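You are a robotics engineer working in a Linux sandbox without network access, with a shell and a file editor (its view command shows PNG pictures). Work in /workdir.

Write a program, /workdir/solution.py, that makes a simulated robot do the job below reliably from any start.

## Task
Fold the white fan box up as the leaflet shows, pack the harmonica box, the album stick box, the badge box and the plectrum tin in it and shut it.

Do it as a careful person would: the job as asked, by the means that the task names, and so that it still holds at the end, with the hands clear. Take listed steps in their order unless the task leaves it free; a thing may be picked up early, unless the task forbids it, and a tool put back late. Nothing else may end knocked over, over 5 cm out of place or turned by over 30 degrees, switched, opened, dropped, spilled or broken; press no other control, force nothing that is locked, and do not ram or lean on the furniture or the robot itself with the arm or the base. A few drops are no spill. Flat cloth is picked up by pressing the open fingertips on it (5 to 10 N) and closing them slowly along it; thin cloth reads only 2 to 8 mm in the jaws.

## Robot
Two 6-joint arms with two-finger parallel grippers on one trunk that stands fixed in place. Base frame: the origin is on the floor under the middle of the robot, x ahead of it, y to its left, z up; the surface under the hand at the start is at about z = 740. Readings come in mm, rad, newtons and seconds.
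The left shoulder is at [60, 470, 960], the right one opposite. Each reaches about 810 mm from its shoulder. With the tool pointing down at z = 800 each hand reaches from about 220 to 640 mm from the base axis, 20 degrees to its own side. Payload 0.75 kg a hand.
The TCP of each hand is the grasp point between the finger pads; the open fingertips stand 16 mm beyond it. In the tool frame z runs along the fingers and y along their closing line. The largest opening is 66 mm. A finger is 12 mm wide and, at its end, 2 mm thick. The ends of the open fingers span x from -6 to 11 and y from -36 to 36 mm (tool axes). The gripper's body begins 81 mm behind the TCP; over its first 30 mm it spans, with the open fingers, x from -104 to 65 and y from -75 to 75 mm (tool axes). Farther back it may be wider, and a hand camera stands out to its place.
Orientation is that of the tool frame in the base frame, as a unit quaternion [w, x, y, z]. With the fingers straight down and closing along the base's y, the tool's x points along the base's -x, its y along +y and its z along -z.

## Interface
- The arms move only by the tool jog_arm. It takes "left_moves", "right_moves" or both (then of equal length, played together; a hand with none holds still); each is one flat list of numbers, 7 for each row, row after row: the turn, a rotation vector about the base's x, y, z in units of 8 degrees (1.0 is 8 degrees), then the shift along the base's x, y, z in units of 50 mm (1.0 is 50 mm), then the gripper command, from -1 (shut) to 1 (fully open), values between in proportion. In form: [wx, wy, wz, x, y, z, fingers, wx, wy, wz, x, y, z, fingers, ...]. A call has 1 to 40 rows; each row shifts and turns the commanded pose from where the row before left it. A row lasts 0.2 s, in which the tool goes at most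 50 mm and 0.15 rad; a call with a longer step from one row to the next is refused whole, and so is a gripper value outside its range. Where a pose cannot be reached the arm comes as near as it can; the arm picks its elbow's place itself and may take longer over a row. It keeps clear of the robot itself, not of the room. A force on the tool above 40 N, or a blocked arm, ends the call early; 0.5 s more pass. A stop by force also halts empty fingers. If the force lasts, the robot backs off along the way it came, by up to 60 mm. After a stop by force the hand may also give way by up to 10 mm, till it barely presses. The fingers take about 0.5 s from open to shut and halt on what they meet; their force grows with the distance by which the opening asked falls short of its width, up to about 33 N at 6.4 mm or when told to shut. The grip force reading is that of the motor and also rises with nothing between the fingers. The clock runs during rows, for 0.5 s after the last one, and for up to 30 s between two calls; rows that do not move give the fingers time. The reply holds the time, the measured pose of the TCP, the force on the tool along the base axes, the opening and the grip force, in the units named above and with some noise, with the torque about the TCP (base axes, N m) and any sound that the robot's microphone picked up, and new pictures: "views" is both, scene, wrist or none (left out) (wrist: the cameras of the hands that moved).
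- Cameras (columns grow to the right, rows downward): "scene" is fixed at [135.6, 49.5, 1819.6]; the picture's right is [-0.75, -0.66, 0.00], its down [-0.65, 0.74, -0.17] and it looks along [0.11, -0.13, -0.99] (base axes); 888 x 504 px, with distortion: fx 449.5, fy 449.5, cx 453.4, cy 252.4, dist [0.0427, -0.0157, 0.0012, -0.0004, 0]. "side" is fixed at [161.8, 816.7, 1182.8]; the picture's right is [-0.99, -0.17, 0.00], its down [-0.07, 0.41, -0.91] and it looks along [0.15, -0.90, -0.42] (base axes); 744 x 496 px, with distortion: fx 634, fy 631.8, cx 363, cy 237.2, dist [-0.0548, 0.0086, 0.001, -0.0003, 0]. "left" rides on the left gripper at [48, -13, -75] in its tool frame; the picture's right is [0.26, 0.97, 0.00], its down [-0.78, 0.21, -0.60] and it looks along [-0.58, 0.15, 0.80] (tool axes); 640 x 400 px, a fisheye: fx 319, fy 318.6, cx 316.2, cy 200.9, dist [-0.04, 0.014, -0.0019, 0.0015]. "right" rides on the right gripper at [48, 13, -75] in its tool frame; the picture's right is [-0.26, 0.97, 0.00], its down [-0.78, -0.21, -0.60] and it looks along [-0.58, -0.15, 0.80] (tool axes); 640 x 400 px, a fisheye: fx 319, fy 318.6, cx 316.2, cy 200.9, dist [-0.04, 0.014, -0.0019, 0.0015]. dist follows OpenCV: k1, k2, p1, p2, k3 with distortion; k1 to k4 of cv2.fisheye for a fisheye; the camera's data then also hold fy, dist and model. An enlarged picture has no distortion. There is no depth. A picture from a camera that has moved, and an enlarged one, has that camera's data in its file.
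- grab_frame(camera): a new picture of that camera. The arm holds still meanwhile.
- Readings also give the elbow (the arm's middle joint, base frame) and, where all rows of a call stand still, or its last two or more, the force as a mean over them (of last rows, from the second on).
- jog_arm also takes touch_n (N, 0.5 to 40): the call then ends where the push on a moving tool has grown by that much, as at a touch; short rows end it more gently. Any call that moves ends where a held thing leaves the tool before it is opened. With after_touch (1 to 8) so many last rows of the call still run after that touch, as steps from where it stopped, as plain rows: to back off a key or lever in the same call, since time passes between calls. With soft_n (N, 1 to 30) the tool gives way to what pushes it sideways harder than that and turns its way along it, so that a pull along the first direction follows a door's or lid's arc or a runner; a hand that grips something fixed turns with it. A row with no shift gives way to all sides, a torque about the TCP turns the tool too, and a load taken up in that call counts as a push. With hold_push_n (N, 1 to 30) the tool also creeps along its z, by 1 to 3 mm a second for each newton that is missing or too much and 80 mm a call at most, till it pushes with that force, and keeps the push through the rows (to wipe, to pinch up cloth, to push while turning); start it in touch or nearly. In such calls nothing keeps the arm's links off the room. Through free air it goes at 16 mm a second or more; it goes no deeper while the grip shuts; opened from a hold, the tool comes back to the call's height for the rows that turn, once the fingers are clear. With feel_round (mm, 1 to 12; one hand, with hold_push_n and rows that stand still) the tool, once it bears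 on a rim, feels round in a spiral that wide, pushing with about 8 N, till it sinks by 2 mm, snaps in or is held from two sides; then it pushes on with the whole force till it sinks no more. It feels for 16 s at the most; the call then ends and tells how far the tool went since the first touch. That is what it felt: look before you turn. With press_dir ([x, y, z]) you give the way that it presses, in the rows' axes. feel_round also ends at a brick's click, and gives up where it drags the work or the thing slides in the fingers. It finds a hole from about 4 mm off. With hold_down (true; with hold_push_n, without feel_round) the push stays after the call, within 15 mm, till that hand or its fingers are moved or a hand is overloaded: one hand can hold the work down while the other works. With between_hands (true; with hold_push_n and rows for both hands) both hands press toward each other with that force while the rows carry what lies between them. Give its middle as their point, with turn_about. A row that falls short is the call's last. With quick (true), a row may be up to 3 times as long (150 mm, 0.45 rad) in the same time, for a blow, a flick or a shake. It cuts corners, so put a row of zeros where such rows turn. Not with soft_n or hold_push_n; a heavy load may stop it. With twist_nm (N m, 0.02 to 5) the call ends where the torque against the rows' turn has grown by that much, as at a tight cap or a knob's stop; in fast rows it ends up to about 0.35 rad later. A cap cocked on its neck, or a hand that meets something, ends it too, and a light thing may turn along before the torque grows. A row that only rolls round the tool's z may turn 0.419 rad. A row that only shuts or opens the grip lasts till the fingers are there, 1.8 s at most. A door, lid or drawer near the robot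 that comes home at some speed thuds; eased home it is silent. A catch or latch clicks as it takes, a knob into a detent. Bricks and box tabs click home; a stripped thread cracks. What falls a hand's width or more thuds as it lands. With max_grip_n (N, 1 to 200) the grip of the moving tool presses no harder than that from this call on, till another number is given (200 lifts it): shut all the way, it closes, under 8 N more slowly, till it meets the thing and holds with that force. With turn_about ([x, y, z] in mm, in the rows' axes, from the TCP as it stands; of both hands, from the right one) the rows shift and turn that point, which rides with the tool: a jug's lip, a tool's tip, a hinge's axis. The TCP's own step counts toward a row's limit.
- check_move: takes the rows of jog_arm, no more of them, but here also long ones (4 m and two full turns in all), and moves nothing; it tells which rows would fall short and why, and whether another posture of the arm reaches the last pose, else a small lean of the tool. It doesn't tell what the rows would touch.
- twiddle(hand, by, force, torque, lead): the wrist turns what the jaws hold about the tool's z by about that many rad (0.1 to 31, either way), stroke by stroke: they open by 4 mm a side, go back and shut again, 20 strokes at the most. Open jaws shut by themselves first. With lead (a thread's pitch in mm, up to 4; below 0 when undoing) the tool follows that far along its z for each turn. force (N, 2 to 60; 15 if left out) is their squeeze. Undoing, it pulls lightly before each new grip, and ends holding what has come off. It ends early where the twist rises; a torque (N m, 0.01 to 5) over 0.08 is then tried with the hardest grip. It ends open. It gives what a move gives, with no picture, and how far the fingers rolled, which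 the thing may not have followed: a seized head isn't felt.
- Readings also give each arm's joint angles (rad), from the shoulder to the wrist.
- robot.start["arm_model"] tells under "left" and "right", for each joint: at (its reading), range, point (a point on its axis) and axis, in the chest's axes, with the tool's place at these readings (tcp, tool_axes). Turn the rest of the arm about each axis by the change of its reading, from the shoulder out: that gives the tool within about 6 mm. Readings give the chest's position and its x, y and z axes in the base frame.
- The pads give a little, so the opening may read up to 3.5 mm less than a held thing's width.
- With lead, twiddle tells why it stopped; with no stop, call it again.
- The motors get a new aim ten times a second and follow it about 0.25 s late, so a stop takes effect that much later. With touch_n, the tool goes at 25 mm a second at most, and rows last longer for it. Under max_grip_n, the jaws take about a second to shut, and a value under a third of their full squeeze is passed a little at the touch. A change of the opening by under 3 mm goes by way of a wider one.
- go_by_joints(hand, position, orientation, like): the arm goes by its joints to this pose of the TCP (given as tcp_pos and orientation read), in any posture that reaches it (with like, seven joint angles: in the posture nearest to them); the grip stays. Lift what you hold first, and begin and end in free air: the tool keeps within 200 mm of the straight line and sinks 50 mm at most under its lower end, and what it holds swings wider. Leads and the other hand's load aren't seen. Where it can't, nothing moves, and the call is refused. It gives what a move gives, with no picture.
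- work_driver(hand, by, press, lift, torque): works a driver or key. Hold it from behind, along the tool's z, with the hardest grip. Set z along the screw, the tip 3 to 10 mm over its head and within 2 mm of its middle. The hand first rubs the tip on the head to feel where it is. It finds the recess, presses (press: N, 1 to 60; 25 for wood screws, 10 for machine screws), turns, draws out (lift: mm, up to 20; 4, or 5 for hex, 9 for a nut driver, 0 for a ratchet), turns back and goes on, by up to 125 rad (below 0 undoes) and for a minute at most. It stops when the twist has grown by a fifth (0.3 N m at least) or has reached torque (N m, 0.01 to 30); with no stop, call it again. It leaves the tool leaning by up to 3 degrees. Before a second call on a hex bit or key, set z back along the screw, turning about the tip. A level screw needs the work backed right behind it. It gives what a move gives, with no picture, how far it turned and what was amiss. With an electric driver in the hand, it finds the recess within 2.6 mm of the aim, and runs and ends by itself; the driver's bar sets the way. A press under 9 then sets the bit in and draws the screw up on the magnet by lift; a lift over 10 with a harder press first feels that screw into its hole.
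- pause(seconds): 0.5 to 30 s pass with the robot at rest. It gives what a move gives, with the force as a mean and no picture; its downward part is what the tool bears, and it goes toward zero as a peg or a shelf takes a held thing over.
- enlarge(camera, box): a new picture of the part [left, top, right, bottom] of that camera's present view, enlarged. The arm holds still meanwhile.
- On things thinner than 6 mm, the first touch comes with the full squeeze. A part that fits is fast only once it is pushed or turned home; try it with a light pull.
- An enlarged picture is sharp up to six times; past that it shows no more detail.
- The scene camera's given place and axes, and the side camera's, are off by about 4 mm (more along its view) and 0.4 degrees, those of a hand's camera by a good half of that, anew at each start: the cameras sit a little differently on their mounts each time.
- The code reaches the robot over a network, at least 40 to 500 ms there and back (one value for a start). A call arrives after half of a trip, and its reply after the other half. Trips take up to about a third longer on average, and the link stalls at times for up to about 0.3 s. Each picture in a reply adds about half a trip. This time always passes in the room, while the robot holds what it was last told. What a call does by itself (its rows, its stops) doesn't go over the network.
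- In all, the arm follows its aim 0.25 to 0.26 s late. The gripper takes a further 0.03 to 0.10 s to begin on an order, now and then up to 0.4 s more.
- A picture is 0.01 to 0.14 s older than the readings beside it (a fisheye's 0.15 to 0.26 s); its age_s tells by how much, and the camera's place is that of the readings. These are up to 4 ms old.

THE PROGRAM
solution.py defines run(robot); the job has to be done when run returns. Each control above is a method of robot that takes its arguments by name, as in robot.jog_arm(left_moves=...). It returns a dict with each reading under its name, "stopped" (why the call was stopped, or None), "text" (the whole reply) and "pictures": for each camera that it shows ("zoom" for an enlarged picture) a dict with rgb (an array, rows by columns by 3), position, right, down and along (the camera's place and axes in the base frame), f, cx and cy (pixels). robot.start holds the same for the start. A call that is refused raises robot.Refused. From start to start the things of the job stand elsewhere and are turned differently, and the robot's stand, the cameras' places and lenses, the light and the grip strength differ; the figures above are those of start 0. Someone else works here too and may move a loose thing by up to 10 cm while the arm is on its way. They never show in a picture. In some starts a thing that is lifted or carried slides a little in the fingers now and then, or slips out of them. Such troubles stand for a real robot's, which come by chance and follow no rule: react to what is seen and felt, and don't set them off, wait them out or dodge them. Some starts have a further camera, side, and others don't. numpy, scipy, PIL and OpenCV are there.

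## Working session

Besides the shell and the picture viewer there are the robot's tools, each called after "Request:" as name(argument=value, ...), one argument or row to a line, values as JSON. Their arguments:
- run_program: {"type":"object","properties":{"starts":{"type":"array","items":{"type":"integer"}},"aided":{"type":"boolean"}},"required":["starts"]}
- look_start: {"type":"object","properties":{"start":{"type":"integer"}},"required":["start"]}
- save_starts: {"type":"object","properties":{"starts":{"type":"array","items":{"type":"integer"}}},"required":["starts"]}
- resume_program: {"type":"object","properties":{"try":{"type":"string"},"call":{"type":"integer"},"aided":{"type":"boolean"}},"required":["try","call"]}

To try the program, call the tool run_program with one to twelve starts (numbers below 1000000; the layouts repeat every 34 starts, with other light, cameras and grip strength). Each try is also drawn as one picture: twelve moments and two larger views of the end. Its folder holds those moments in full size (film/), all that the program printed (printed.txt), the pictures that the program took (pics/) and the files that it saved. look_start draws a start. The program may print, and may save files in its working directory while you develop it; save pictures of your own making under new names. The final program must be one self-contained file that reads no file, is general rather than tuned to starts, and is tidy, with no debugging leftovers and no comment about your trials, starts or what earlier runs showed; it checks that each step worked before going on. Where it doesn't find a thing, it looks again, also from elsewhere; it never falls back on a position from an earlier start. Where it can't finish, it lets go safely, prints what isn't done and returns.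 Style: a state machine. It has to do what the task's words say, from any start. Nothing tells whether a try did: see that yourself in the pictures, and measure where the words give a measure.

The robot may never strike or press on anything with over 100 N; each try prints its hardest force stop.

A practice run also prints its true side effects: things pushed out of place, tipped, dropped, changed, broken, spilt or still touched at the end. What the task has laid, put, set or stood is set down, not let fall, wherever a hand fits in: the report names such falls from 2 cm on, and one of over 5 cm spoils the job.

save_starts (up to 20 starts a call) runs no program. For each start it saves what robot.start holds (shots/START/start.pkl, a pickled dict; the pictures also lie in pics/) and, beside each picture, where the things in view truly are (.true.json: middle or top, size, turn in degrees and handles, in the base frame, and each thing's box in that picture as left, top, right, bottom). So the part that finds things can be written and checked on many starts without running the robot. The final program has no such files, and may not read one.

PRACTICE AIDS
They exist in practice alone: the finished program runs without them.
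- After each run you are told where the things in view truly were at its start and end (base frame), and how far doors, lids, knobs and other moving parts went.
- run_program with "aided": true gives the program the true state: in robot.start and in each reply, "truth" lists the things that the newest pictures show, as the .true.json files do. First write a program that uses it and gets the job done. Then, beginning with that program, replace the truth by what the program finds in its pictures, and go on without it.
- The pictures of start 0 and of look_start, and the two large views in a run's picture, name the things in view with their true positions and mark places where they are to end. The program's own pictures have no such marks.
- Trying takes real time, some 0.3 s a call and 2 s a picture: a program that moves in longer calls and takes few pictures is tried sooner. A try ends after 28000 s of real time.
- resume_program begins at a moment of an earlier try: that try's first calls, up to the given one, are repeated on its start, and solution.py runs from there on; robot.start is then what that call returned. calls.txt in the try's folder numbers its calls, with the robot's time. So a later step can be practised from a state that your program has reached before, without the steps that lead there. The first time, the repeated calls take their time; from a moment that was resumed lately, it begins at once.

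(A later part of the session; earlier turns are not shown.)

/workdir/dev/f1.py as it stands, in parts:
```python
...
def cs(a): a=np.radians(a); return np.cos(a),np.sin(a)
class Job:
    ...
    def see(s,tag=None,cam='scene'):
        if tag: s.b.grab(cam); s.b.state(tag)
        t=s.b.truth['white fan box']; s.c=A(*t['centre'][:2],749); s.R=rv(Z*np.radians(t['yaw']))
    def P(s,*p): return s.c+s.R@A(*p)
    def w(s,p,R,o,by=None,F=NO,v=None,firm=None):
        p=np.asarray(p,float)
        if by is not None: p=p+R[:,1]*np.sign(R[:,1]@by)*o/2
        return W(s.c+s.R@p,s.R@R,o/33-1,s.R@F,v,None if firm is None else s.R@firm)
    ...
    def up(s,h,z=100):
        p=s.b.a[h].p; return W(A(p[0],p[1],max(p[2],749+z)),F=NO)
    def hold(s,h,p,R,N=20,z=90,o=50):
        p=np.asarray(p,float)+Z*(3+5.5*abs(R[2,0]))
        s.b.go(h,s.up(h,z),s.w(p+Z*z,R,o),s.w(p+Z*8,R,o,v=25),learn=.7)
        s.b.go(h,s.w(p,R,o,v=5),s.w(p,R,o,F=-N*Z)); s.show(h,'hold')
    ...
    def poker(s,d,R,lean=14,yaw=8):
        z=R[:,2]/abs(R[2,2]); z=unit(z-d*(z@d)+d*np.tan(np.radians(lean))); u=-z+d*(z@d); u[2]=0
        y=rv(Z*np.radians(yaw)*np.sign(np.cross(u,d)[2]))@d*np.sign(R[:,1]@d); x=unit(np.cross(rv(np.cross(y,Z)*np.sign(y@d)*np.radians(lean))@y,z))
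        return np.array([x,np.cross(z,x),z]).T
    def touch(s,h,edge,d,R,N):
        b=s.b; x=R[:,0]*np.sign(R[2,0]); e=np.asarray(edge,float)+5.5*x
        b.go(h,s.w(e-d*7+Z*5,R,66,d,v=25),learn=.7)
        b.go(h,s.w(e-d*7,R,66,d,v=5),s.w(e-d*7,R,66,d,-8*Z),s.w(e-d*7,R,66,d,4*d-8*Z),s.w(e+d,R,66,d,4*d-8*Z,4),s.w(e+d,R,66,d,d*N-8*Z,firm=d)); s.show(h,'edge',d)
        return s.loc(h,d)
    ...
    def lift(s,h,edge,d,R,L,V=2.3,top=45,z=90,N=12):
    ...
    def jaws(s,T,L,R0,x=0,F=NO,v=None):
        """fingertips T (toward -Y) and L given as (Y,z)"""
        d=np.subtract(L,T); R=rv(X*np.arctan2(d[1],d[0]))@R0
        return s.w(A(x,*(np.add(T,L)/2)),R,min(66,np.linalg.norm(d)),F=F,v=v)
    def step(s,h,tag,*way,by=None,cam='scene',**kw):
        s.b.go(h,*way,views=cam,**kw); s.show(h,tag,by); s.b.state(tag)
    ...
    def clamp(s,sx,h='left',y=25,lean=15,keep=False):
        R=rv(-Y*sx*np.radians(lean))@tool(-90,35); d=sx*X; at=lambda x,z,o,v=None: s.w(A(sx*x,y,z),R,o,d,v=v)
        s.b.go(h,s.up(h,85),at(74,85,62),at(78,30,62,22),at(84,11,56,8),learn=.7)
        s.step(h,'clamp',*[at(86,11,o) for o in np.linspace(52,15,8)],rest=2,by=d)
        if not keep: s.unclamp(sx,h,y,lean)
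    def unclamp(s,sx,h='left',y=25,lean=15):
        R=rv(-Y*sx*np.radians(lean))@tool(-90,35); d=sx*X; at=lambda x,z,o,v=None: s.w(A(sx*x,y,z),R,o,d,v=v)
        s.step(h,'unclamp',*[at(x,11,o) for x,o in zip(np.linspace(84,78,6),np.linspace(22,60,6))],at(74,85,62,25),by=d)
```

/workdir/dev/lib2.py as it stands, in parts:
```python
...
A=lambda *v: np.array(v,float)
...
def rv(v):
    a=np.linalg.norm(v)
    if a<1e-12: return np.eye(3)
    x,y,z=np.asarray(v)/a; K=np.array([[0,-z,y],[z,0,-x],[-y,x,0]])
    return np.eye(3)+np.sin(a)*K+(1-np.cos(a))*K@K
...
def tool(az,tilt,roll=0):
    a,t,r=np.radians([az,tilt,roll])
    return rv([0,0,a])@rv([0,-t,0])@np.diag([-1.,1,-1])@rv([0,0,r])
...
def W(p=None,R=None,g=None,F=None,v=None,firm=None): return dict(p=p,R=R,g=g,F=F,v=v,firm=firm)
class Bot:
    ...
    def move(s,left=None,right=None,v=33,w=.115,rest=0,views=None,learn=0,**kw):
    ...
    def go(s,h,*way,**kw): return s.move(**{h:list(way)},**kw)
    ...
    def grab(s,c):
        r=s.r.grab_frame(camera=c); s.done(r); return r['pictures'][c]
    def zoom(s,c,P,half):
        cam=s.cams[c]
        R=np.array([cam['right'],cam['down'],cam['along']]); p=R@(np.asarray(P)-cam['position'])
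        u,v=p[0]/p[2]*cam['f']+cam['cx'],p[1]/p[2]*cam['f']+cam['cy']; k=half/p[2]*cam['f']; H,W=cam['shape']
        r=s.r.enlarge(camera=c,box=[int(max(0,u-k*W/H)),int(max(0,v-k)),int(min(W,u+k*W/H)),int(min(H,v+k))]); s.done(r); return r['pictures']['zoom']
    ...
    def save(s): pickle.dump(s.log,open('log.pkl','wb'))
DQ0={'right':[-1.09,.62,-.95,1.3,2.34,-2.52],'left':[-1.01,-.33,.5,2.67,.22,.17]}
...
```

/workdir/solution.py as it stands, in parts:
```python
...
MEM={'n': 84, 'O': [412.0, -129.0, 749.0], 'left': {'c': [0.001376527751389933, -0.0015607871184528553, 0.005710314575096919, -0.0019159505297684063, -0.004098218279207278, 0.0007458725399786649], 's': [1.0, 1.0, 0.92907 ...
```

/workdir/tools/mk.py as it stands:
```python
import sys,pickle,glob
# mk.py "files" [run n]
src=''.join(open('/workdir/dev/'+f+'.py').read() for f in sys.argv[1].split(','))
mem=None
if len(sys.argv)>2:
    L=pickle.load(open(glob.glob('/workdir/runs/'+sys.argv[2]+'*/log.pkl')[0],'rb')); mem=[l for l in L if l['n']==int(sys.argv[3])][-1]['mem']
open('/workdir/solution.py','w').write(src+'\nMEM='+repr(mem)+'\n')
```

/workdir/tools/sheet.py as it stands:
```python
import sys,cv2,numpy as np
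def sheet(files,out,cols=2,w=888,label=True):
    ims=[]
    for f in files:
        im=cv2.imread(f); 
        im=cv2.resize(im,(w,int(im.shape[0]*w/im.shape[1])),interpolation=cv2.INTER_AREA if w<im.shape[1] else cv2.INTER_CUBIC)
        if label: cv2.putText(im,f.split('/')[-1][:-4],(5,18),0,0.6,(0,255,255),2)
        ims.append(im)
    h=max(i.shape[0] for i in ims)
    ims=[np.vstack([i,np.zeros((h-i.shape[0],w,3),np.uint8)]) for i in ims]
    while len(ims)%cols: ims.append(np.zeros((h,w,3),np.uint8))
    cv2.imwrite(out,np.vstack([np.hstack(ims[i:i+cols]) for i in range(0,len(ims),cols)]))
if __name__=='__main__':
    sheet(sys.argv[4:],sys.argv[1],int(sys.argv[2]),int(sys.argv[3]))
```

View /tmp/s.png

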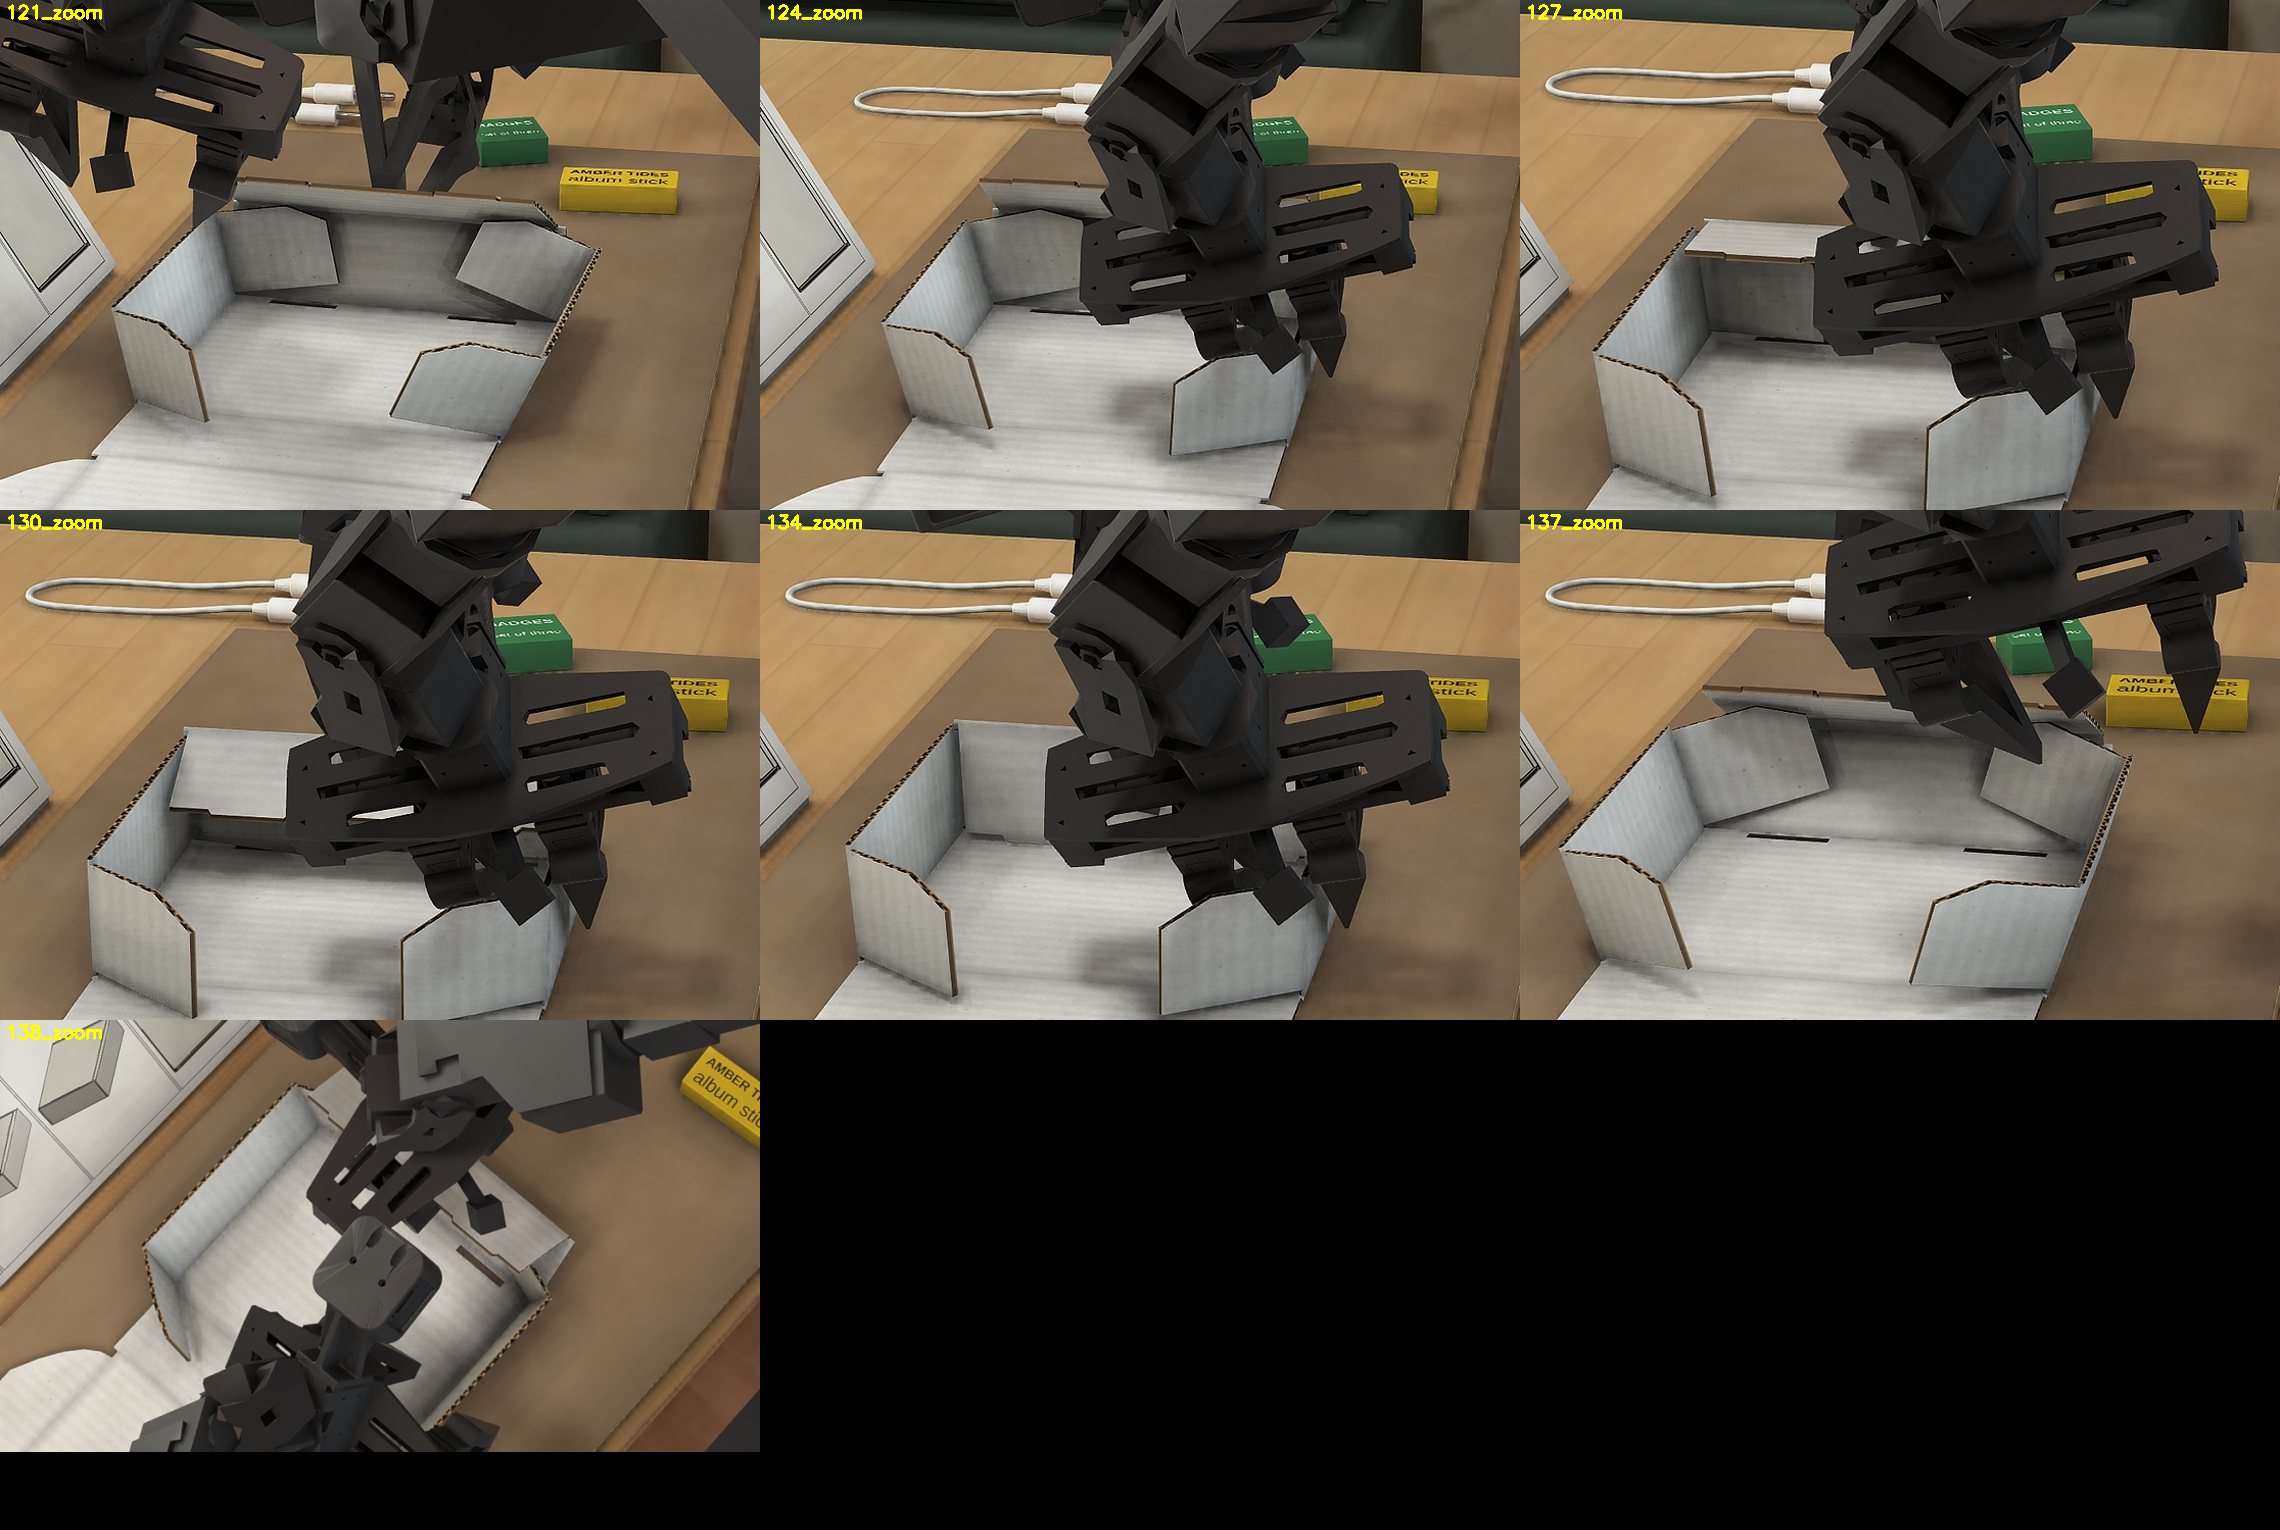

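```bash
cd /workdir
cat > dev/e21.py <<'E'
def run(robot):
    b=Bot(robot,DQ0,MEM); b.grab('scene'); j=s=Job(b)
    h='right'; R0=tool(0,6); J=lambda T,L,**k: s.jaws(T,L,R0,**k)
    for o,f in((7,3),(4,3),(4,10),(4,18)):
        s.step(h,f'pinch {o} {f}',s.w((0,-67.5,20),R0,o,F=-f*Z),rest=3,by=Y); b.zoom('side',s.P(0,-60,30),90)
    s.step(h,'open',J((-80,24),(-52,24)),J((-80,70),(-52,70)),by=Y); s.unclamp(-1); b.zoom('side',s.P(0,-60,40),110); b.zoom('scene',j.P(0,-30,40),130)
    b.save()
E
python3 tools/mk.py lib2,f1,e21 044 104
```

```text
(no output)
```

Request:
resume_program(
  try="044_start0",
  call=104,
  aided=true,
)

```text
start 0: the program ran to its end; ended at 191 s after 13 calls; force stops 0; side effects: none; picture: runs/045_start0/film.png
truly, at the start (base frame, mm): white fan box middle [412.0, -129.0, 750.0], turned 0.0 degrees; harmonica box middle [359.0, 318.0, 760.0], turned 108.0 degrees; white fan box inside top [412.0, -127.0, 752.0], turned 0.0 degrees; album stick box middle [311.0, -363.0, 758.0], turned -176.0 degrees; badge box middle [394.0, -443.0, 758.0], turned -158.0 degrees; plectrum tin middle [282.0, 212.0, 758.0], turned -55.0 degrees; white fan box left lid wing middle [308.0, 64.0, 750.0], turned to 0.0 degrees (shut 90.0, open 0.0); white fan box lid middle [412.0, 61.0, 750.0], turned to 0.0 degrees (shut 90.0, open 0.0); white fan box left back ear middle [298.0, -32.0, 750.0], turned to 0.0 degrees (shut 90.0, open 0.0); white fan box back wall middle [412.0, -31.0, 750.0], turned to -0.0 degrees (shut 90.0, open 0.0); packing project board middle [397.0, -70.0, 744.0], turned -90.0 degrees; white fan box lid flap middle [412.0, 148.0, 750.0], turned to 0.0 degrees (shut 90.0, open 0.0); white fan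 box left side middle [297.0, -129.0, 750.0], turned to 0.0 degrees (shut 90.0, open 0.0); white fan box right lid wing middle [516.0, 64.0, 750.0], turned to 0.0 degrees (shut 90.0, open 0.0); white fan box right back ear middle [526.0, -32.0, 750.0], turned to 0.0 degrees (shut 90.0, open 0.0); white fan box right side middle [527.0, -129.0, 750.0], turned to 0.0 degrees (shut 90.0, open 0.0)
truly, at the end (base frame, mm): white fan box middle [406.0, -114.0, 750.0], turned -2.0 degrees; harmonica box middle [359.0, 318.0, 760.0], turned 108.0 degrees; white fan box inside top [406.0, -113.0, 752.0], turned -2.0 degrees; album stick box middle [311.0, -363.0, 758.0], turned -176.0 degrees; badge box middle [394.0, -443.0, 758.0], turned -158.0 degrees; plectrum tin middle [282.0, 212.0, 758.0], turned -55.0 degrees; white fan box wall top middle [404.0, -183.0, 802.0], turned to 77.7 degrees (shut 90.0, open 0.0); white fan box inner wall middle [404.0, -179.0, 778.0], turned to 101.3 degrees (shut 90.0, open 0.0); white fan box front wall middle [404.0, -186.0, 776.0], turned to 89.6 degrees (shut 90.0, open 0.0); white fan box left front ear middle [344.0, -181.0, 777.0], turned to 89.6 degrees (shut 90.0, open 0.0); white fan box right front ear middle [464.0, -185.0, 777.0], turned to 89.6 degrees (shut 90.0, open 0.0); white fan box left side middle [316.0, -112.0, 776.0], turned to 88.7 degrees (shut 90.0, open 0.0); white fan box left back ear middle [341.0, -26.0, 776.0], turned to 49.5 degrees (shut 90.0, open 0.0); white fan box right side middle [496.0, -117.0, 776.0], turned to 88.6 degrees (shut 90.0, open 0.0); packing project board middle [397.0, -70.0, 744.0], turned -90.0 degrees; white fan box back wall middle [409.0, -17.0, 751.0], turned to 0.0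 degrees (shut 90.0, open 0.0)
truly, parts that move: white fan box left lid wing turns from 90 (shut) to 0 (open) degrees: 0 at the start, 0 to 0 on the way, 0 at the end; white fan box lid turns from 90 (shut) to 0 (open) degrees: 0 at the start, 0 to 0 on the way, 0 at the end; white fan box left back ear turns from 90 (shut) to 0 (open) degrees: 0 at the start, 0 to 56.7 on the way, 49.5 at the end; white fan box back wall turns from 90 (shut) to 0 (open) degrees: -0 at the start, -0.1 to 0.4 on the way, 0 at the end; white fan box lid flap turns from 90 (shut) to 0 (open) degrees: 0 at the start, 0 to 0 on the way, 0 at the end; white fan box left side turns from 90 (shut) to 0 (open) degrees: 0 at the start, 0 to 89.9 on the way, 88.7 at the end; white fan box right lid wing turns from 90 (shut) to 0 (open) degrees: 0 at the start, 0 to 0 on the way, 0 at the end; white fan box right back ear turns from 90 (shut) to 0 (open) degrees: 0 at the start, 0 to 61.5 on the way, 56.9 at the end
[106] pinch 7 3 r [  1.9 -73.5  22.2] err [ 2.  -1.2  2.3] F [-0.5 -1.5 -1.7] w 9.5 t 179.2
[106] pinch 7 3 box [-9. 19.  2.] -1.0 1 {'iw': 109, 'fw': 89, 'wt': 69, 'ls': 89, 'rfe': 89, 'lbe': 56, 'lfe': 89, 'rs': 88}
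[108] pinch 4 3 r [  1.9 -72.1  22.7] err [ 2.  -0.4  2.7] F [-0.6 -0.9 -0.3] w 8.4 t 181.2
[108] pinch 4 3 box [-9. 21.  3.] -1.0 1 {'iw': 108, 'fw': 89, 'wt': 71, 'ls': 88, 'rfe': 89, 'lbe': 56, 'lfe': 89, 'rs': 88}
[110] pinch 4 10 r [  1.1 -72.2  20.3] err [ 1.2 -0.5  0.3] F [ 2.1  1.2 14.5] w 8.4 t 183.1
[110] pinch 4 10 box [-9. 21.  2.] -1.0 0 {'iw': 107, 'fw': 89, 'wt': 73, 'ls': 89, 'rfe': 89, 'lbe': 56, 'lfe': 89, 'rs': 88}
[112] pinch 4 18 r [  1.1 -72.2  19.8] err [ 1.1 -0.5 -0.2] F [ 4.   1.6 18.4] w 8.4 t 185.0
[112] pinch 4 18 box [-9. 21.  2.] -1.0 0 {'iw': 103, 'fw': 89, 'wt': 76, 'ls': 89, 'rfe': 89, 'lbe': 56, 'lfe': 89, 'rs': 88}
[114] open r [  1.4 -82.8  66.4] err [ 1.6 -3.  -3.7] F [ 0.6 -0.1 -1.7] w 27.6 t 187.0
[114] open box [-9. 14.  1.] -2.0 0 {'iw': 101, 'fw': 89, 'wt': 77, 'ls': 88, 'rfe': 89, 'lbe': 50, 'lfe': 89, 'rs': 88}
[115] unclamp l [-74.   22.   84.3] err [-1.1 -2.9 -0.1] F [ 0.1 -0.4 -1.9] w 64.5 t 190.2
[115] unclamp box [-6. 15.  1.] -2.0 0 {'iw': 101, 'fw': 89, 'wt': 77, 'ls': 88, 'rfe': 89, 'lbe': 49, 'lfe': 89, 'rs': 88}
```

```bash
cd /workdir; cat runs/045_start0/printed.txt | cut -c1-220; python3 tools/sheet.py /tmp/s.png 3 660 runs/045_start0/pics/*zoom.png
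```

```text
[106] pinch 7 3 r [  1.9 -73.5  22.2] err [ 2.  -1.2  2.3] F [-0.5 -1.5 -1.7] w 9.5 t 179.2
[106] pinch 7 3 box [-9. 19.  2.] -1.0 1 {'iw': 109, 'fw': 89, 'wt': 69, 'ls': 89, 'rfe': 89, 'lbe': 56, 'lfe': 89, 'rs': 88}
[108] pinch 4 3 r [  1.9 -72.1  22.7] err [ 2.  -0.4  2.7] F [-0.6 -0.9 -0.3] w 8.4 t 181.2
[108] pinch 4 3 box [-9. 21.  3.] -1.0 1 {'iw': 108, 'fw': 89, 'wt': 71, 'ls': 88, 'rfe': 89, 'lbe': 56, 'lfe': 89, 'rs': 88}
[110] pinch 4 10 r [  1.1 -72.2  20.3] err [ 1.2 -0.5  0.3] F [ 2.1  1.2 14.5] w 8.4 t 183.1
[110] pinch 4 10 box [-9. 21.  2.] -1.0 0 {'iw': 107, 'fw': 89, 'wt': 73, 'ls': 89, 'rfe': 89, 'lbe': 56, 'lfe': 89, 'rs': 88}
[112] pinch 4 18 r [  1.1 -72.2  19.8] err [ 1.1 -0.5 -0.2] F [ 4.   1.6 18.4] w 8.4 t 185.0
[112] pinch 4 18 box [-9. 21.  2.] -1.0 0 {'iw': 103, 'fw': 89, 'wt': 76, 'ls': 89, 'rfe': 89, 'lbe': 56, 'lfe': 89, 'rs': 88}
[114] open r [  1.4 -82.8  66.4] err [ 1.6 -3.  -3.7] F [ 0.6 -0.1 -1.7] w 27.6 t 187.0
[114] open box [-9. 14.  1.] -2.0 0 {'iw': 101, 'fw': 89, 'wt': 77, 'ls': 88, 'rfe': 89, 'lbe': 50, 'lfe': 89, 'rs': 88}
[115] unclamp l [-74.   22.   84.3] err [-1.1 -2.9 -0.1] F [ 0.1 -0.4 -1.9] w 64.5 t 190.2
[115] unclamp box [-6. 15.  1.] -2.0 0 {'iw': 101, 'fw': 89, 'wt': 77, 'ls': 88, 'rfe': 89, 'lbe': 49, 'lfe': 89, 'rs': 88}
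```

View /tmp/s.png

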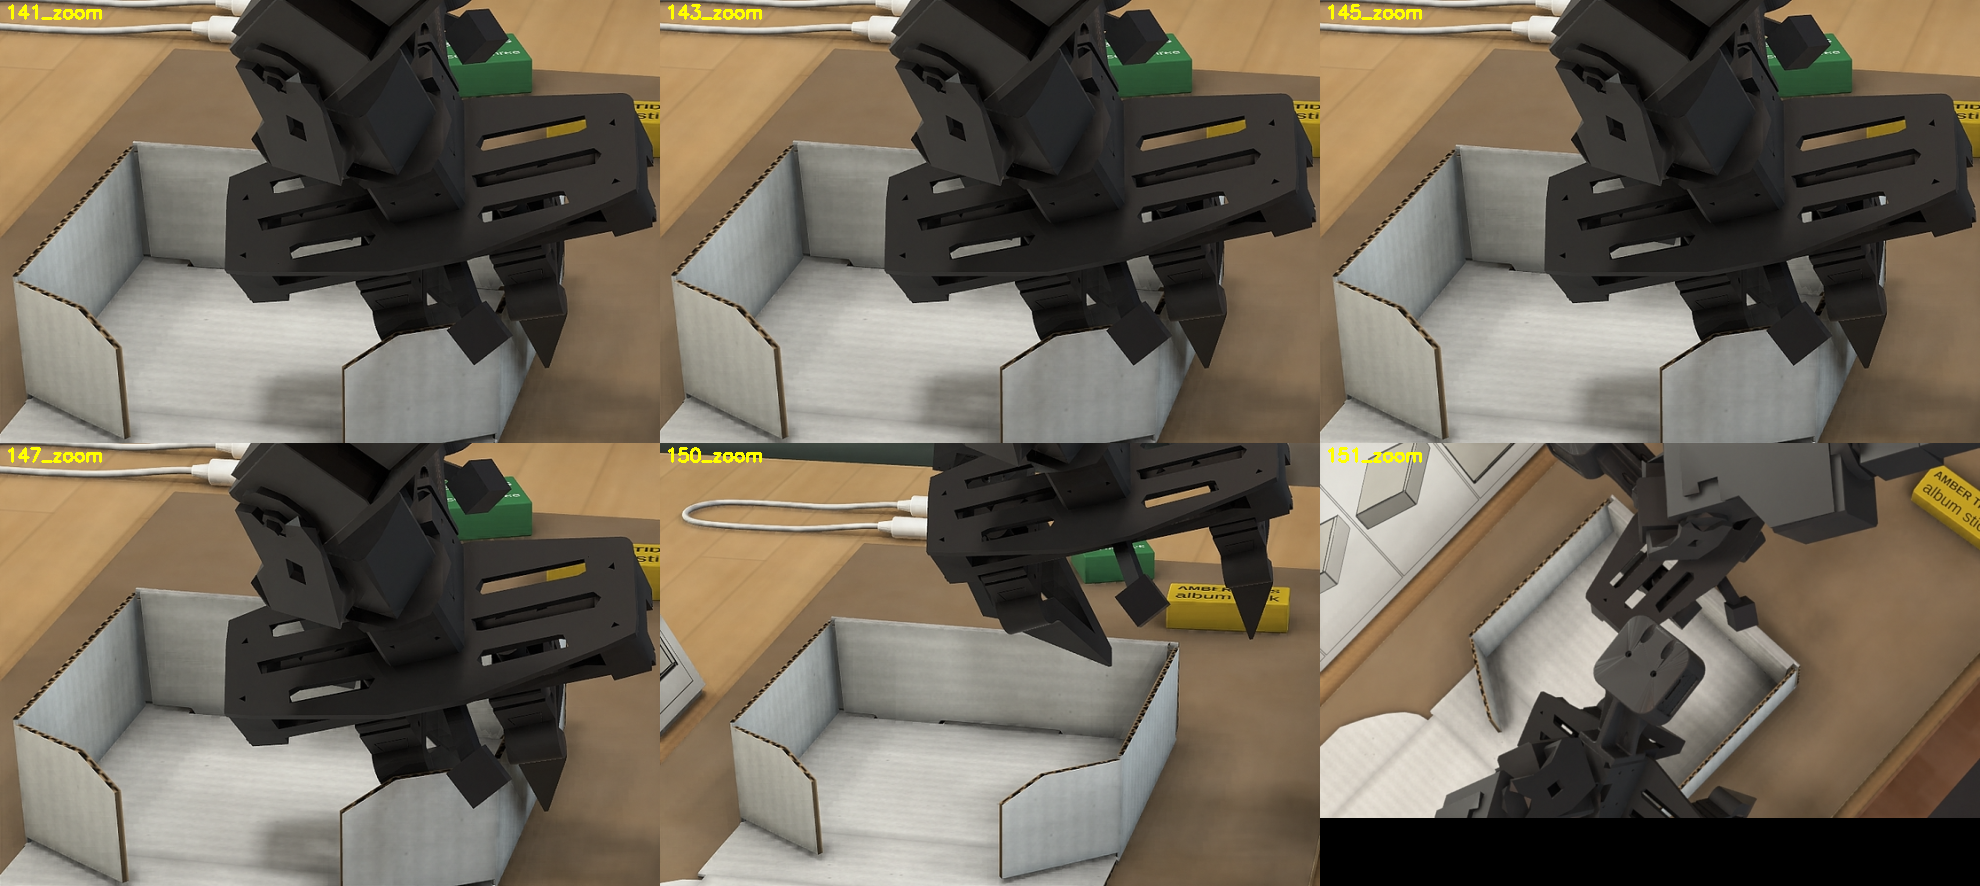

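```bash
cd /workdir
cat > dev/e22.py <<'E'
def run(robot):
    b=Bot(robot,DQ0,MEM); b.grab('scene'); j=s=Job(b)
    h='right'; R0=tool(90,0)
    b.move(left=[s.w((-60,150,150),tool(-90,20),66)],right=[s.w((0,-66,80),R0,66)],learn=.7)
    b.go(h,s.w((0,-66,62),R0,66),learn=.7)
    for f in(5,12,20,30):
        s.step(h,f'press {f}',s.w((0,-66,53),R0,66,F=-f*Z,v=4),rest=3)
    b.zoom('side',s.P(0,-60,30),90)
    s.step(h,'up',s.w((0,-66,80),R0,66)); b.zoom('side',s.P(0,-60,30),90)
    b.save()
E
python3 tools/mk.py lib2,f1,e22 045 115
```

```text
(no output)
```

Request:
resume_program(
  try="045_start0",
  call=115,
  aided=true,
)

```text
start 0: the program ran to its end; ended at 204 s after 10 calls; force stops 0; side effects: none; picture: runs/046_start0/film.png
truly, at the start (base frame, mm): white fan box middle [412.0, -129.0, 750.0], turned 0.0 degrees; harmonica box middle [359.0, 318.0, 760.0], turned 108.0 degrees; white fan box inside top [412.0, -127.0, 752.0], turned 0.0 degrees; album stick box middle [311.0, -363.0, 758.0], turned -176.0 degrees; badge box middle [394.0, -443.0, 758.0], turned -158.0 degrees; plectrum tin middle [282.0, 212.0, 758.0], turned -55.0 degrees; white fan box left lid wing middle [308.0, 64.0, 750.0], turned to 0.0 degrees (shut 90.0, open 0.0); white fan box lid middle [412.0, 61.0, 750.0], turned to 0.0 degrees (shut 90.0, open 0.0); white fan box left back ear middle [298.0, -32.0, 750.0], turned to 0.0 degrees (shut 90.0, open 0.0); white fan box back wall middle [412.0, -31.0, 750.0], turned to -0.0 degrees (shut 90.0, open 0.0); packing project board middle [397.0, -70.0, 744.0], turned -90.0 degrees; white fan box lid flap middle [412.0, 148.0, 750.0], turned to 0.0 degrees (shut 90.0, open 0.0); white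 fan box left side middle [297.0, -129.0, 750.0], turned to 0.0 degrees (shut 90.0, open 0.0); white fan box right lid wing middle [516.0, 64.0, 750.0], turned to 0.0 degrees (shut 90.0, open 0.0); white fan box right back ear middle [526.0, -32.0, 750.0], turned to 0.0 degrees (shut 90.0, open 0.0); white fan box right side middle [527.0, -129.0, 750.0], turned to 0.0 degrees (shut 90.0, open 0.0)
truly, at the end (base frame, mm): white fan box middle [403.0, -117.0, 751.0], turned -2.0 degrees; harmonica box middle [359.0, 318.0, 760.0], turned 108.0 degrees; white fan box inside top [403.0, -115.0, 752.0], turned -2.0 degrees; album stick box middle [311.0, -363.0, 758.0], turned -176.0 degrees; badge box middle [394.0, -443.0, 758.0], turned -158.0 degrees; plectrum tin middle [282.0, 212.0, 758.0], turned -55.0 degrees; white fan box wall top middle [401.0, -186.0, 802.0], turned to 89.9 degrees (shut 90.0, open 0.0); white fan box inner wall middle [401.0, -182.0, 776.0], turned to 89.3 degrees (shut 90.0, open 0.0); white fan box front wall middle [401.0, -189.0, 776.0], turned to 89.4 degrees (shut 90.0, open 0.0); white fan box right front ear middle [461.0, -188.0, 776.0], turned to 89.6 degrees (shut 90.0, open 0.0); white fan box left front ear middle [341.0, -183.0, 776.0], turned to 89.6 degrees (shut 90.0, open 0.0); white fan box right side middle [493.0, -120.0, 776.0], turned to 89.2 degrees (shut 90.0, open 0.0); white fan box left side middle [314.0, -114.0, 776.0], turned to 89.2 degrees (shut 90.0, open 0.0); packing project board middle [397.0, -70.0, 744.0], turned -90.0 degrees; white fan box left back ear middle [339.0, -28.0, 776.0], turned to 49.5 degrees (shut 90.0, open 0.0); white fan box right back ear middle [472.0, -36.0, 776.0], turned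 to 56.9 degrees (shut 90.0, open 0.0)
truly, parts that move: white fan box left lid wing turns from 90 (shut) to 0 (open) degrees: 0 at the start, 0 to 0 on the way, 0 at the end; white fan box lid turns from 90 (shut) to 0 (open) degrees: 0 at the start, 0 to 0 on the way, 0 at the end; white fan box left back ear turns from 90 (shut) to 0 (open) degrees: 0 at the start, 0 to 56.7 on the way, 49.5 at the end; white fan box back wall turns from 90 (shut) to 0 (open) degrees: -0 at the start, -0.1 to 0.4 on the way, 0 at the end; white fan box lid flap turns from 90 (shut) to 0 (open) degrees: 0 at the start, 0 to 0 on the way, 0 at the end; white fan box left side turns from 90 (shut) to 0 (open) degrees: 0 at the start, 0 to 89.2 on the way, 89.2 at the end; white fan box right lid wing turns from 90 (shut) to 0 (open) degrees: 0 at the start, 0 to 0 on the way, 0 at the end; white fan box right back ear turns from 90 (shut) to 0 (open) degrees: 0 at the start, 0 to 56.9 on the way, 56.9 at the end
   119 ['heard: click, click']
[119] press 5 r [ -0.7 -67.   54.2] err [-0.7 -1.   1.2] F [-1.4 -0.4 13.2] w 63.4 t 196.8
[119] press 5 box [-6. 15.  1.] -2.0 0 {'wt': 80, 'iw': 98, 'fw': 89, 'lfe': 89, 'ls': 88, 'lbe': 49, 'rs': 88, 'rbe': 56}
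[120] press 12 r [ -0.7 -66.8  54. ] err [-0.7 -0.8  1. ] F [-0.4 -0.7 17.5] w 63.4 t 198.6
[120] press 12 box [-6. 15.  1.] -2.0 0 {'wt': 81, 'iw': 97, 'fw': 89, 'lfe': 89, 'ls': 88, 'lbe': 49, 'rs': 88, 'rbe': 56}
[121] press 20 r [ -0.8 -67.   53.3] err [-0.8 -0.9  0.3] F [ 0.2  0.3 21.2] w 63.4 t 200.2
[121] press 20 box [-6. 15.  2.] -2.0 0 {'wt': 86, 'iw': 92, 'fw': 89, 'lfe': 89, 'ls': 89, 'lbe': 49, 'rs': 89, 'rbe': 56}
[122] press 30 r [ -0.8 -66.7  52.6] err [-0.8 -0.7 -0.4] F [ 1.8  1.6 32.7] w 63.4 t 202.0
[122] press 30 box [-6. 15.  2.] -2.0 0 {'wt': 89, 'iw': 89, 'fw': 89, 'lfe': 89, 'ls': 89, 'lbe': 49, 'rs': 89, 'rbe': 56}
[124] up r [  0.6 -66.5  80.1] err [ 0.6 -0.5  0.1] F [ 0.2  0.9 -1.4] w 63.4 t 203.9
[124] up box [-9. 12.  2.] -2.0 0 {'wt': 89, 'iw': 89, 'fw': 89, 'lfe': 89, 'ls': 89, 'lbe': 49, 'rs': 89, 'rbe': 56, 'rfe': 89}
```

```bash
cd /workdir
cat > dev/f2.py <<'E'
class Job2(Job):
    def grip_front(s,h='right'):
        R=rv(X*np.radians(-1.5))@tool(0,6)
        s.b.go(h,s.up(h,80),s.w((0,-67.5,80),R,40),s.w((0,-67.5,22),R,40,v=20),learn=.7)
        s.step(h,'grip front',*[s.w((0,-67.5,20),R,o) for o in(30,20,12,6,3)],s.w((0,-67.5,20),R,3,F=-6*Z),rest=2)
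    def free_front(s,h='right'):
        R=tool(0,6); s.step(h,'free front',s.w((0,-67.5,20),R,3),*[s.w((0,-67.5,20),R,o) for o in(10,20,40)],s.w((0,-67.5,90),R,40))
    def tuck(s,sx,h='left'):
        R=rv(-Y*sx*np.radians(14 if sx>0 else 3))@tool(-90,32); d=sx*X; at=lambda x,y,z=16,v=None,f=0: s.w((sx*x,y,z),R,44,d,f*d,v)
        s.b.go(h,s.up(h,85),at(58,135,85),at(58,135,v=22),learn=.7)
        s.step(h,'tuck',at(58,70,v=14),at(60,46,v=12),at(72,35,v=6),at(86,32,v=4,f=4),rest=1,by=d)
        s.step(h,'tucked',at(72,35,v=4),at(60,46,v=6),at(56,62,v=6),at(56,100,v=14),at(56,110,85),by=d)
    def back(s,h='left'):
        b=s.b; d=-Y; R=s.poker(d,tool(0,10)); e=A(0,297.7,0)
        b.go(h,s.up(h,90),s.w(e-d*7+Z*90,R,66,d),s.w(e-d*7+Z*25,R,66,d))
        p0=s.touch(h,e,d,R,8); L=p0[1]-72
        def at(a,dr,N,lean,o=66,v=16):
            c,n=cs(a); return s.w(A(p0[0],72+(L-dr)*c,p0[2]+(L-dr)*n),s.poker(d,tool(0,10),lean),o,d,N*(d*c-Z*n),v)
        s.step(h,'lid 20',at(0,0,7,14),at(3,0,7,14,v=6),at(10,0,6,14,v=12),at(20,2,4,18),by=d)
        s.step(h,'lid 60',at(30,8,2,22),at(40,15,0,25),at(50,22,0,25),at(60,26,0,25),by=d)
        s.step(h,'lid 95',at(70,28,0,22),at(80,28,0,20),at(90,28,0,18),at(96,28,0,18),by=d); b.zoom('side',s.P(0,100,100),200)
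        def fl(a,f,o,v=16):
            c,n=cs(a); R=rv(X*np.radians(f-90))@tool(0,0); return s.w(A(0,72+184*c,1.5+184*n)-12*R[:,2],R,o,v=v)
        s.step(h,'flap grip',at(85,28,0,20),at(70,28,0,25),fl(68,70,66),fl(64,66,40),fl(62,64,20),fl(62,64,0),rest=3)
        s.step(h,'flap fold',*[fl(a,np.interp(a,[2,62],[104,64]),0) for a in(50,40,30,20,10,2)]); b.zoom('side',s.P(0,150,50),200)
        s.step(h,'flap free',fl(2,90,0),fl(4,75,6),fl(8,70,20),fl(12,70,40),fl(16,70,66),s.up(h,160),s.w((0,330,160),tool(0,0),66))
    def wing(s,sx,h='left'):
        b=s.b; d=-sx*X; R,p0=s.lift(h,(sx*127,205,0),d,tool(-90,17),42.5,V=2.6,top=45)
        H=A(sx*84.5,203,0); way=[]
        for a in np.arange(60,181,15):
            c,n=cs(a); R=s.poker(d,tool(-90,np.interp(a,[60,120],[17,32])),14); r=30; z0=5*abs(R[2,0])
            p=H-d*(42.5*c+1.5*n)+Z*min(42.5*n-4,r) if a<90 else H-d*(r*c+1.5*n)+Z*(1.5+r*n-4.5*c*(a-90)/90+z0)
            way.append(s.w(p,R,66,d,5*(d*n+Z*c),v=12))
            if a in(90,135,180): s.step(h,f'wing {a}',*way,by=d); way=[]
        at=lambda x,z,v: s.w((sx*x,203,z),R,66,d,v=v)
        s.step(h,'wing free',at(56,20,5),at(66,32,6),at(80,36,6),at(98,36,8),at(100,80,20),by=d)
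E
cat > dev/e23.py <<'E'
def run(robot):
    b=Bot(robot,DQ0,MEM); b.grab('scene'); j=s=Job2(b)
    s.grip_front(); s.see(); s.tuck(1); s.tuck(-1); s.see('ears'); b.zoom('side',s.P(0,40,30),130)
    s.back(); s.free_front(); s.see('flap done'); b.zoom('side',s.P(0,100,50),220)
    s.hold('right',(0,140,0),tool(90,40),28,z=120); s.see('lid held'); b.zoom('side',s.P(0,100,50),220)
    s.wing(1); s.wing(-1); b.zoom('side',s.P(0,100,50),220)
    s.step('right','lid free',W(F=NO),s.w((0,140,60),tool(90,40),50,v=10),s.w((0,0,150),tool(90,30),50)); b.zoom('side',s.P(0,100,50),220)
    b.save()
E
python3 tools/mk.py lib2,f1,f2,e23 046 124
```

```text
(no output)
```

Request:
resume_program(
  try="046_start0",
  call=124,
  aided=true,
)

```text
start 0: the program ran to its end; ended at 336 s after 61 calls; force stops 0; side effects: none; picture: runs/047_start0/film.png
truly, at the start (base frame, mm): white fan box middle [412.0, -129.0, 750.0], turned 0.0 degrees; harmonica box middle [359.0, 318.0, 760.0], turned 108.0 degrees; white fan box inside top [412.0, -127.0, 752.0], turned 0.0 degrees; album stick box middle [311.0, -363.0, 758.0], turned -176.0 degrees; badge box middle [394.0, -443.0, 758.0], turned -158.0 degrees; plectrum tin middle [282.0, 212.0, 758.0], turned -55.0 degrees; white fan box left lid wing middle [308.0, 64.0, 750.0], turned to 0.0 degrees (shut 90.0, open 0.0); white fan box lid middle [412.0, 61.0, 750.0], turned to 0.0 degrees (shut 90.0, open 0.0); white fan box left back ear middle [298.0, -32.0, 750.0], turned to 0.0 degrees (shut 90.0, open 0.0); white fan box back wall middle [412.0, -31.0, 750.0], turned to -0.0 degrees (shut 90.0, open 0.0); packing project board middle [397.0, -70.0, 744.0], turned -90.0 degrees; white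 fan box lid flap middle [412.0, 148.0, 750.0], turned to 0.0 degrees (shut 90.0, open 0.0); white fan box left side middle [297.0, -129.0, 750.0], turned to 0.0 degrees (shut 90.0, open 0.0); white fan box right lid wing middle [516.0, 64.0, 750.0], turned to 0.0 degrees (shut 90.0, open 0.0); white fan box right back ear middle [526.0, -32.0, 750.0], turned to 0.0 degrees (shut 90.0, open 0.0); white fan box right side middle [527.0, -129.0, 750.0], turned to 0.0 degrees (shut 90.0, open 0.0)
truly, at the end (base frame, mm): white fan box middle [399.0, -119.0, 751.0], turned -1.0 degrees; harmonica box middle [359.0, 318.0, 760.0], turned 108.0 degrees; white fan box inside top [399.0, -117.0, 752.0], turned -1.0 degrees; album stick box middle [311.0, -363.0, 758.0], turned -176.0 degrees; badge box middle [394.0, -443.0, 758.0], turned -158.0 degrees; plectrum tin middle [282.0, 212.0, 758.0], turned -55.0 degrees; white fan box left lid wing middle [319.0, 75.0, 770.0], turned to 92.6 degrees (shut 90.0, open 0.0); white fan box lid middle [403.0, 70.0, 750.0], turned to 0.1 degrees (shut 90.0, open 0.0); white fan box wall top middle [398.0, -187.0, 802.0], turned to 88.7 degrees (shut 90.0, open 0.0); white fan box lid flap middle [404.0, 158.0, 751.0], turned to 0.8 degrees (shut 90.0, open 0.0); white fan box inner wall middle [398.0, -184.0, 777.0], turned to 90.5 degrees (shut 90.0, open 0.0); white fan box front wall middle [398.0, -191.0, 776.0], turned to 89.4 degrees (shut 90.0, open 0.0); white fan box right front ear middle [458.0, -188.0, 776.0], turned to 89.6 degrees (shut 90.0, open 0.0); white fan box right side middle [489.0, -121.0, 776.0], turned to 89.1 degrees (shut 90.0, open 0.0); white fan box left back ear middle [340.0, -51.0, 776.0],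 turned to 92.8 degrees (shut 90.0, open 0.0); white fan box left side middle [310.0, -117.0, 776.0], turned to 89.1 degrees (shut 90.0, open 0.0)
truly, parts that move: white fan box left lid wing turns from 90 (shut) to 0 (open) degrees: 0 at the start, 0 to 172 on the way, 92.6 at the end; white fan box lid turns from 90 (shut) to 0 (open) degrees: 0 at the start, 0 to 0.2 on the way, 0.1 at the end; white fan box left back ear turns from 90 (shut) to 0 (open) degrees: 0 at the start, 0 to 172 on the way, 92.8 at the end; white fan box back wall turns from 90 (shut) to 0 (open) degrees: -0 at the start, -0.2 to -0 on the way, -0.2 at the end; white fan box lid flap turns from 90 (shut) to 0 (open) degrees: 0 at the start, 0 to 0.9 on the way, 0.8 at the end; white fan box left side turns from 90 (shut) to 0 (open) degrees: 0 at the start, 0 to 89.2 on the way, 89.1 at the end; white fan box right lid wing turns from 90 (shut) to 0 (open) degrees: 0 at the start, 0 to 172 on the way, 91.4 at the end; white fan box right back ear turns from 90 (shut) to 0 (open) degrees: 0 at the start, 0 to 172 on the way, 92.3 at the end
.5] w 66.0 t 305.3
[169] wing 135 box [-11.  11.   2.] -1.0 0 {'wt': 88, 'iw': 90, 'fw': 89, 'rfe': 89, 'lfe': 89, 'rs': 89, 'ls': 89, 'lbe': 92, 'rbe': 92, 'rlw': 133}
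[170] wing 180 l [ 57.6 202.   11. ] err [ 3.3 -0.8  2.5] F [-0.6  0.   8.2] w 65.5 t 306.9
[170] wing 180 box [-11.  11.   2.] -1.0 0 {'wt': 88, 'iw': 90, 'fw': 89, 'rfe': 89, 'lfe': 89, 'rs': 89, 'ls': 89, 'lbe': 92, 'rbe': 92, 'rlw': 172}
[171] wing free l [102.4 201.8  80.4] err [ 2.5 -1.4  0.5] F [ 1.3 -1.4 -2.3] w 65.9 t 310.9
[171] wing free box [-11.  10.   2.] -1.0 0 {'wt': 88, 'iw': 90, 'fw': 89, 'rfe': 89, 'lfe': 89, 'rs': 89, 'ls': 89, 'lbe': 92, 'rbe': 92, 'rlw': 91}
[174] edge l [-129.9  197.8    3.3] err [-2.8 -1.9  1.7] F [-10.7   2.2   0.7] w 65.9 t 316.3
[175] primed box [-12.  10.   1.] -1.0 0 {'wt': 88, 'iw': 90, 'fw': 89, 'rfe': 89, 'lfe': 89, 'rs': 89, 'ls': 89, 'lbe': 92, 'rbe': 92, 'rlw': 91, 'llw': 1}
[177] edge l [-129.9  199.7    3.2] err [-2.8  0.1  1.5] F [-9.9  0.8 -0.6] w 65.9 t 320.9
[178] lifted l [-115.2  200.2   33.6] err [2.3 0.6 0.3] F [-6.5 -0.9 -0.5] w 65.9 t 323.0
[178]  box [-12.  10.   1.] -1.0 0 {'wt': 88, 'iw': 90, 'fw': 89, 'rfe': 89, 'lfe': 89, 'rs': 89, 'ls': 89, 'lbe': 92, 'rbe': 92, 'rlw': 91, 'llw': 50}
[179] wing 90 l [-86.7 200.1  34.5] err [-0.9 -3.1  1.4] F [-2.8 -2.3  1. ] w 65.9 t 324.3
[179] wing 90 box [-12.  10.   2.] -1.0 0 {'wt': 88, 'iw': 90, 'fw': 89, 'rfe': 89, 'lfe': 89, 'rs': 89, 'ls': 89, 'lbe': 92, 'rbe': 92, 'rlw': 91, 'llw': 94}
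[180] wing 135 l [-66.2 203.2  24.6] err [-1.8 -0.1 -2.3] F [-4.   1.3  3.3] w 65.9 t 325.7
[180] wing 135 box [-12.  10.   1.] -1.0 0 {'wt': 88, 'iw': 90, 'fw': 89, 'rfe': 89, 'lfe': 89, 'rs': 89, 'ls': 89, 'lbe': 92, 'rbe': 92, 'rlw': 91, 'llw': 141}
[181] wing 180 l [-58.8 201.9  11. ] err [-4.4 -1.5  2.5] F [-9.8 10.5 18.5] w 65.9 t 327.1
[181] wing 180 box [-12.  10.   2.] -1.0 0 {'wt': 88, 'iw': 90, 'fw': 89, 'rfe': 89, 'lfe': 89, 'rs': 89, 'ls': 89, 'lbe': 92, 'rbe': 92, 'rlw': 91, 'llw': 172}
[182] wing free l [-99.4 203.8  79.2] err [ 0.6  0.8 -0.9] F [ 0.2  1.  -2.3] w 65.9 t 331.0
[182] wing free box [-13.  10.   1.] -1.0 0 {'wt': 88, 'iw': 90, 'fw': 89, 'rfe': 89, 'lfe': 89, 'rs': 89, 'ls': 89, 'lbe': 92, 'rbe': 92, 'rlw': 91, 'llw': 92}
[184] lid free r [  0.3  -0.1 149. ] err [ 0.3 -0.1 -1. ] F [ 2.1  2.  -1. ] w 50.0 t 335.5
[184] lid free box [-13.  10.   2.] -1.0 0 {'wt': 88, 'iw': 90, 'fw': 89, 'rfe': 89, 'lfe': 89, 'rs': 89, 'ls': 89, 'lbe': 92, 'rbe': 92, 'rlw': 91, 'llw': 92}
```

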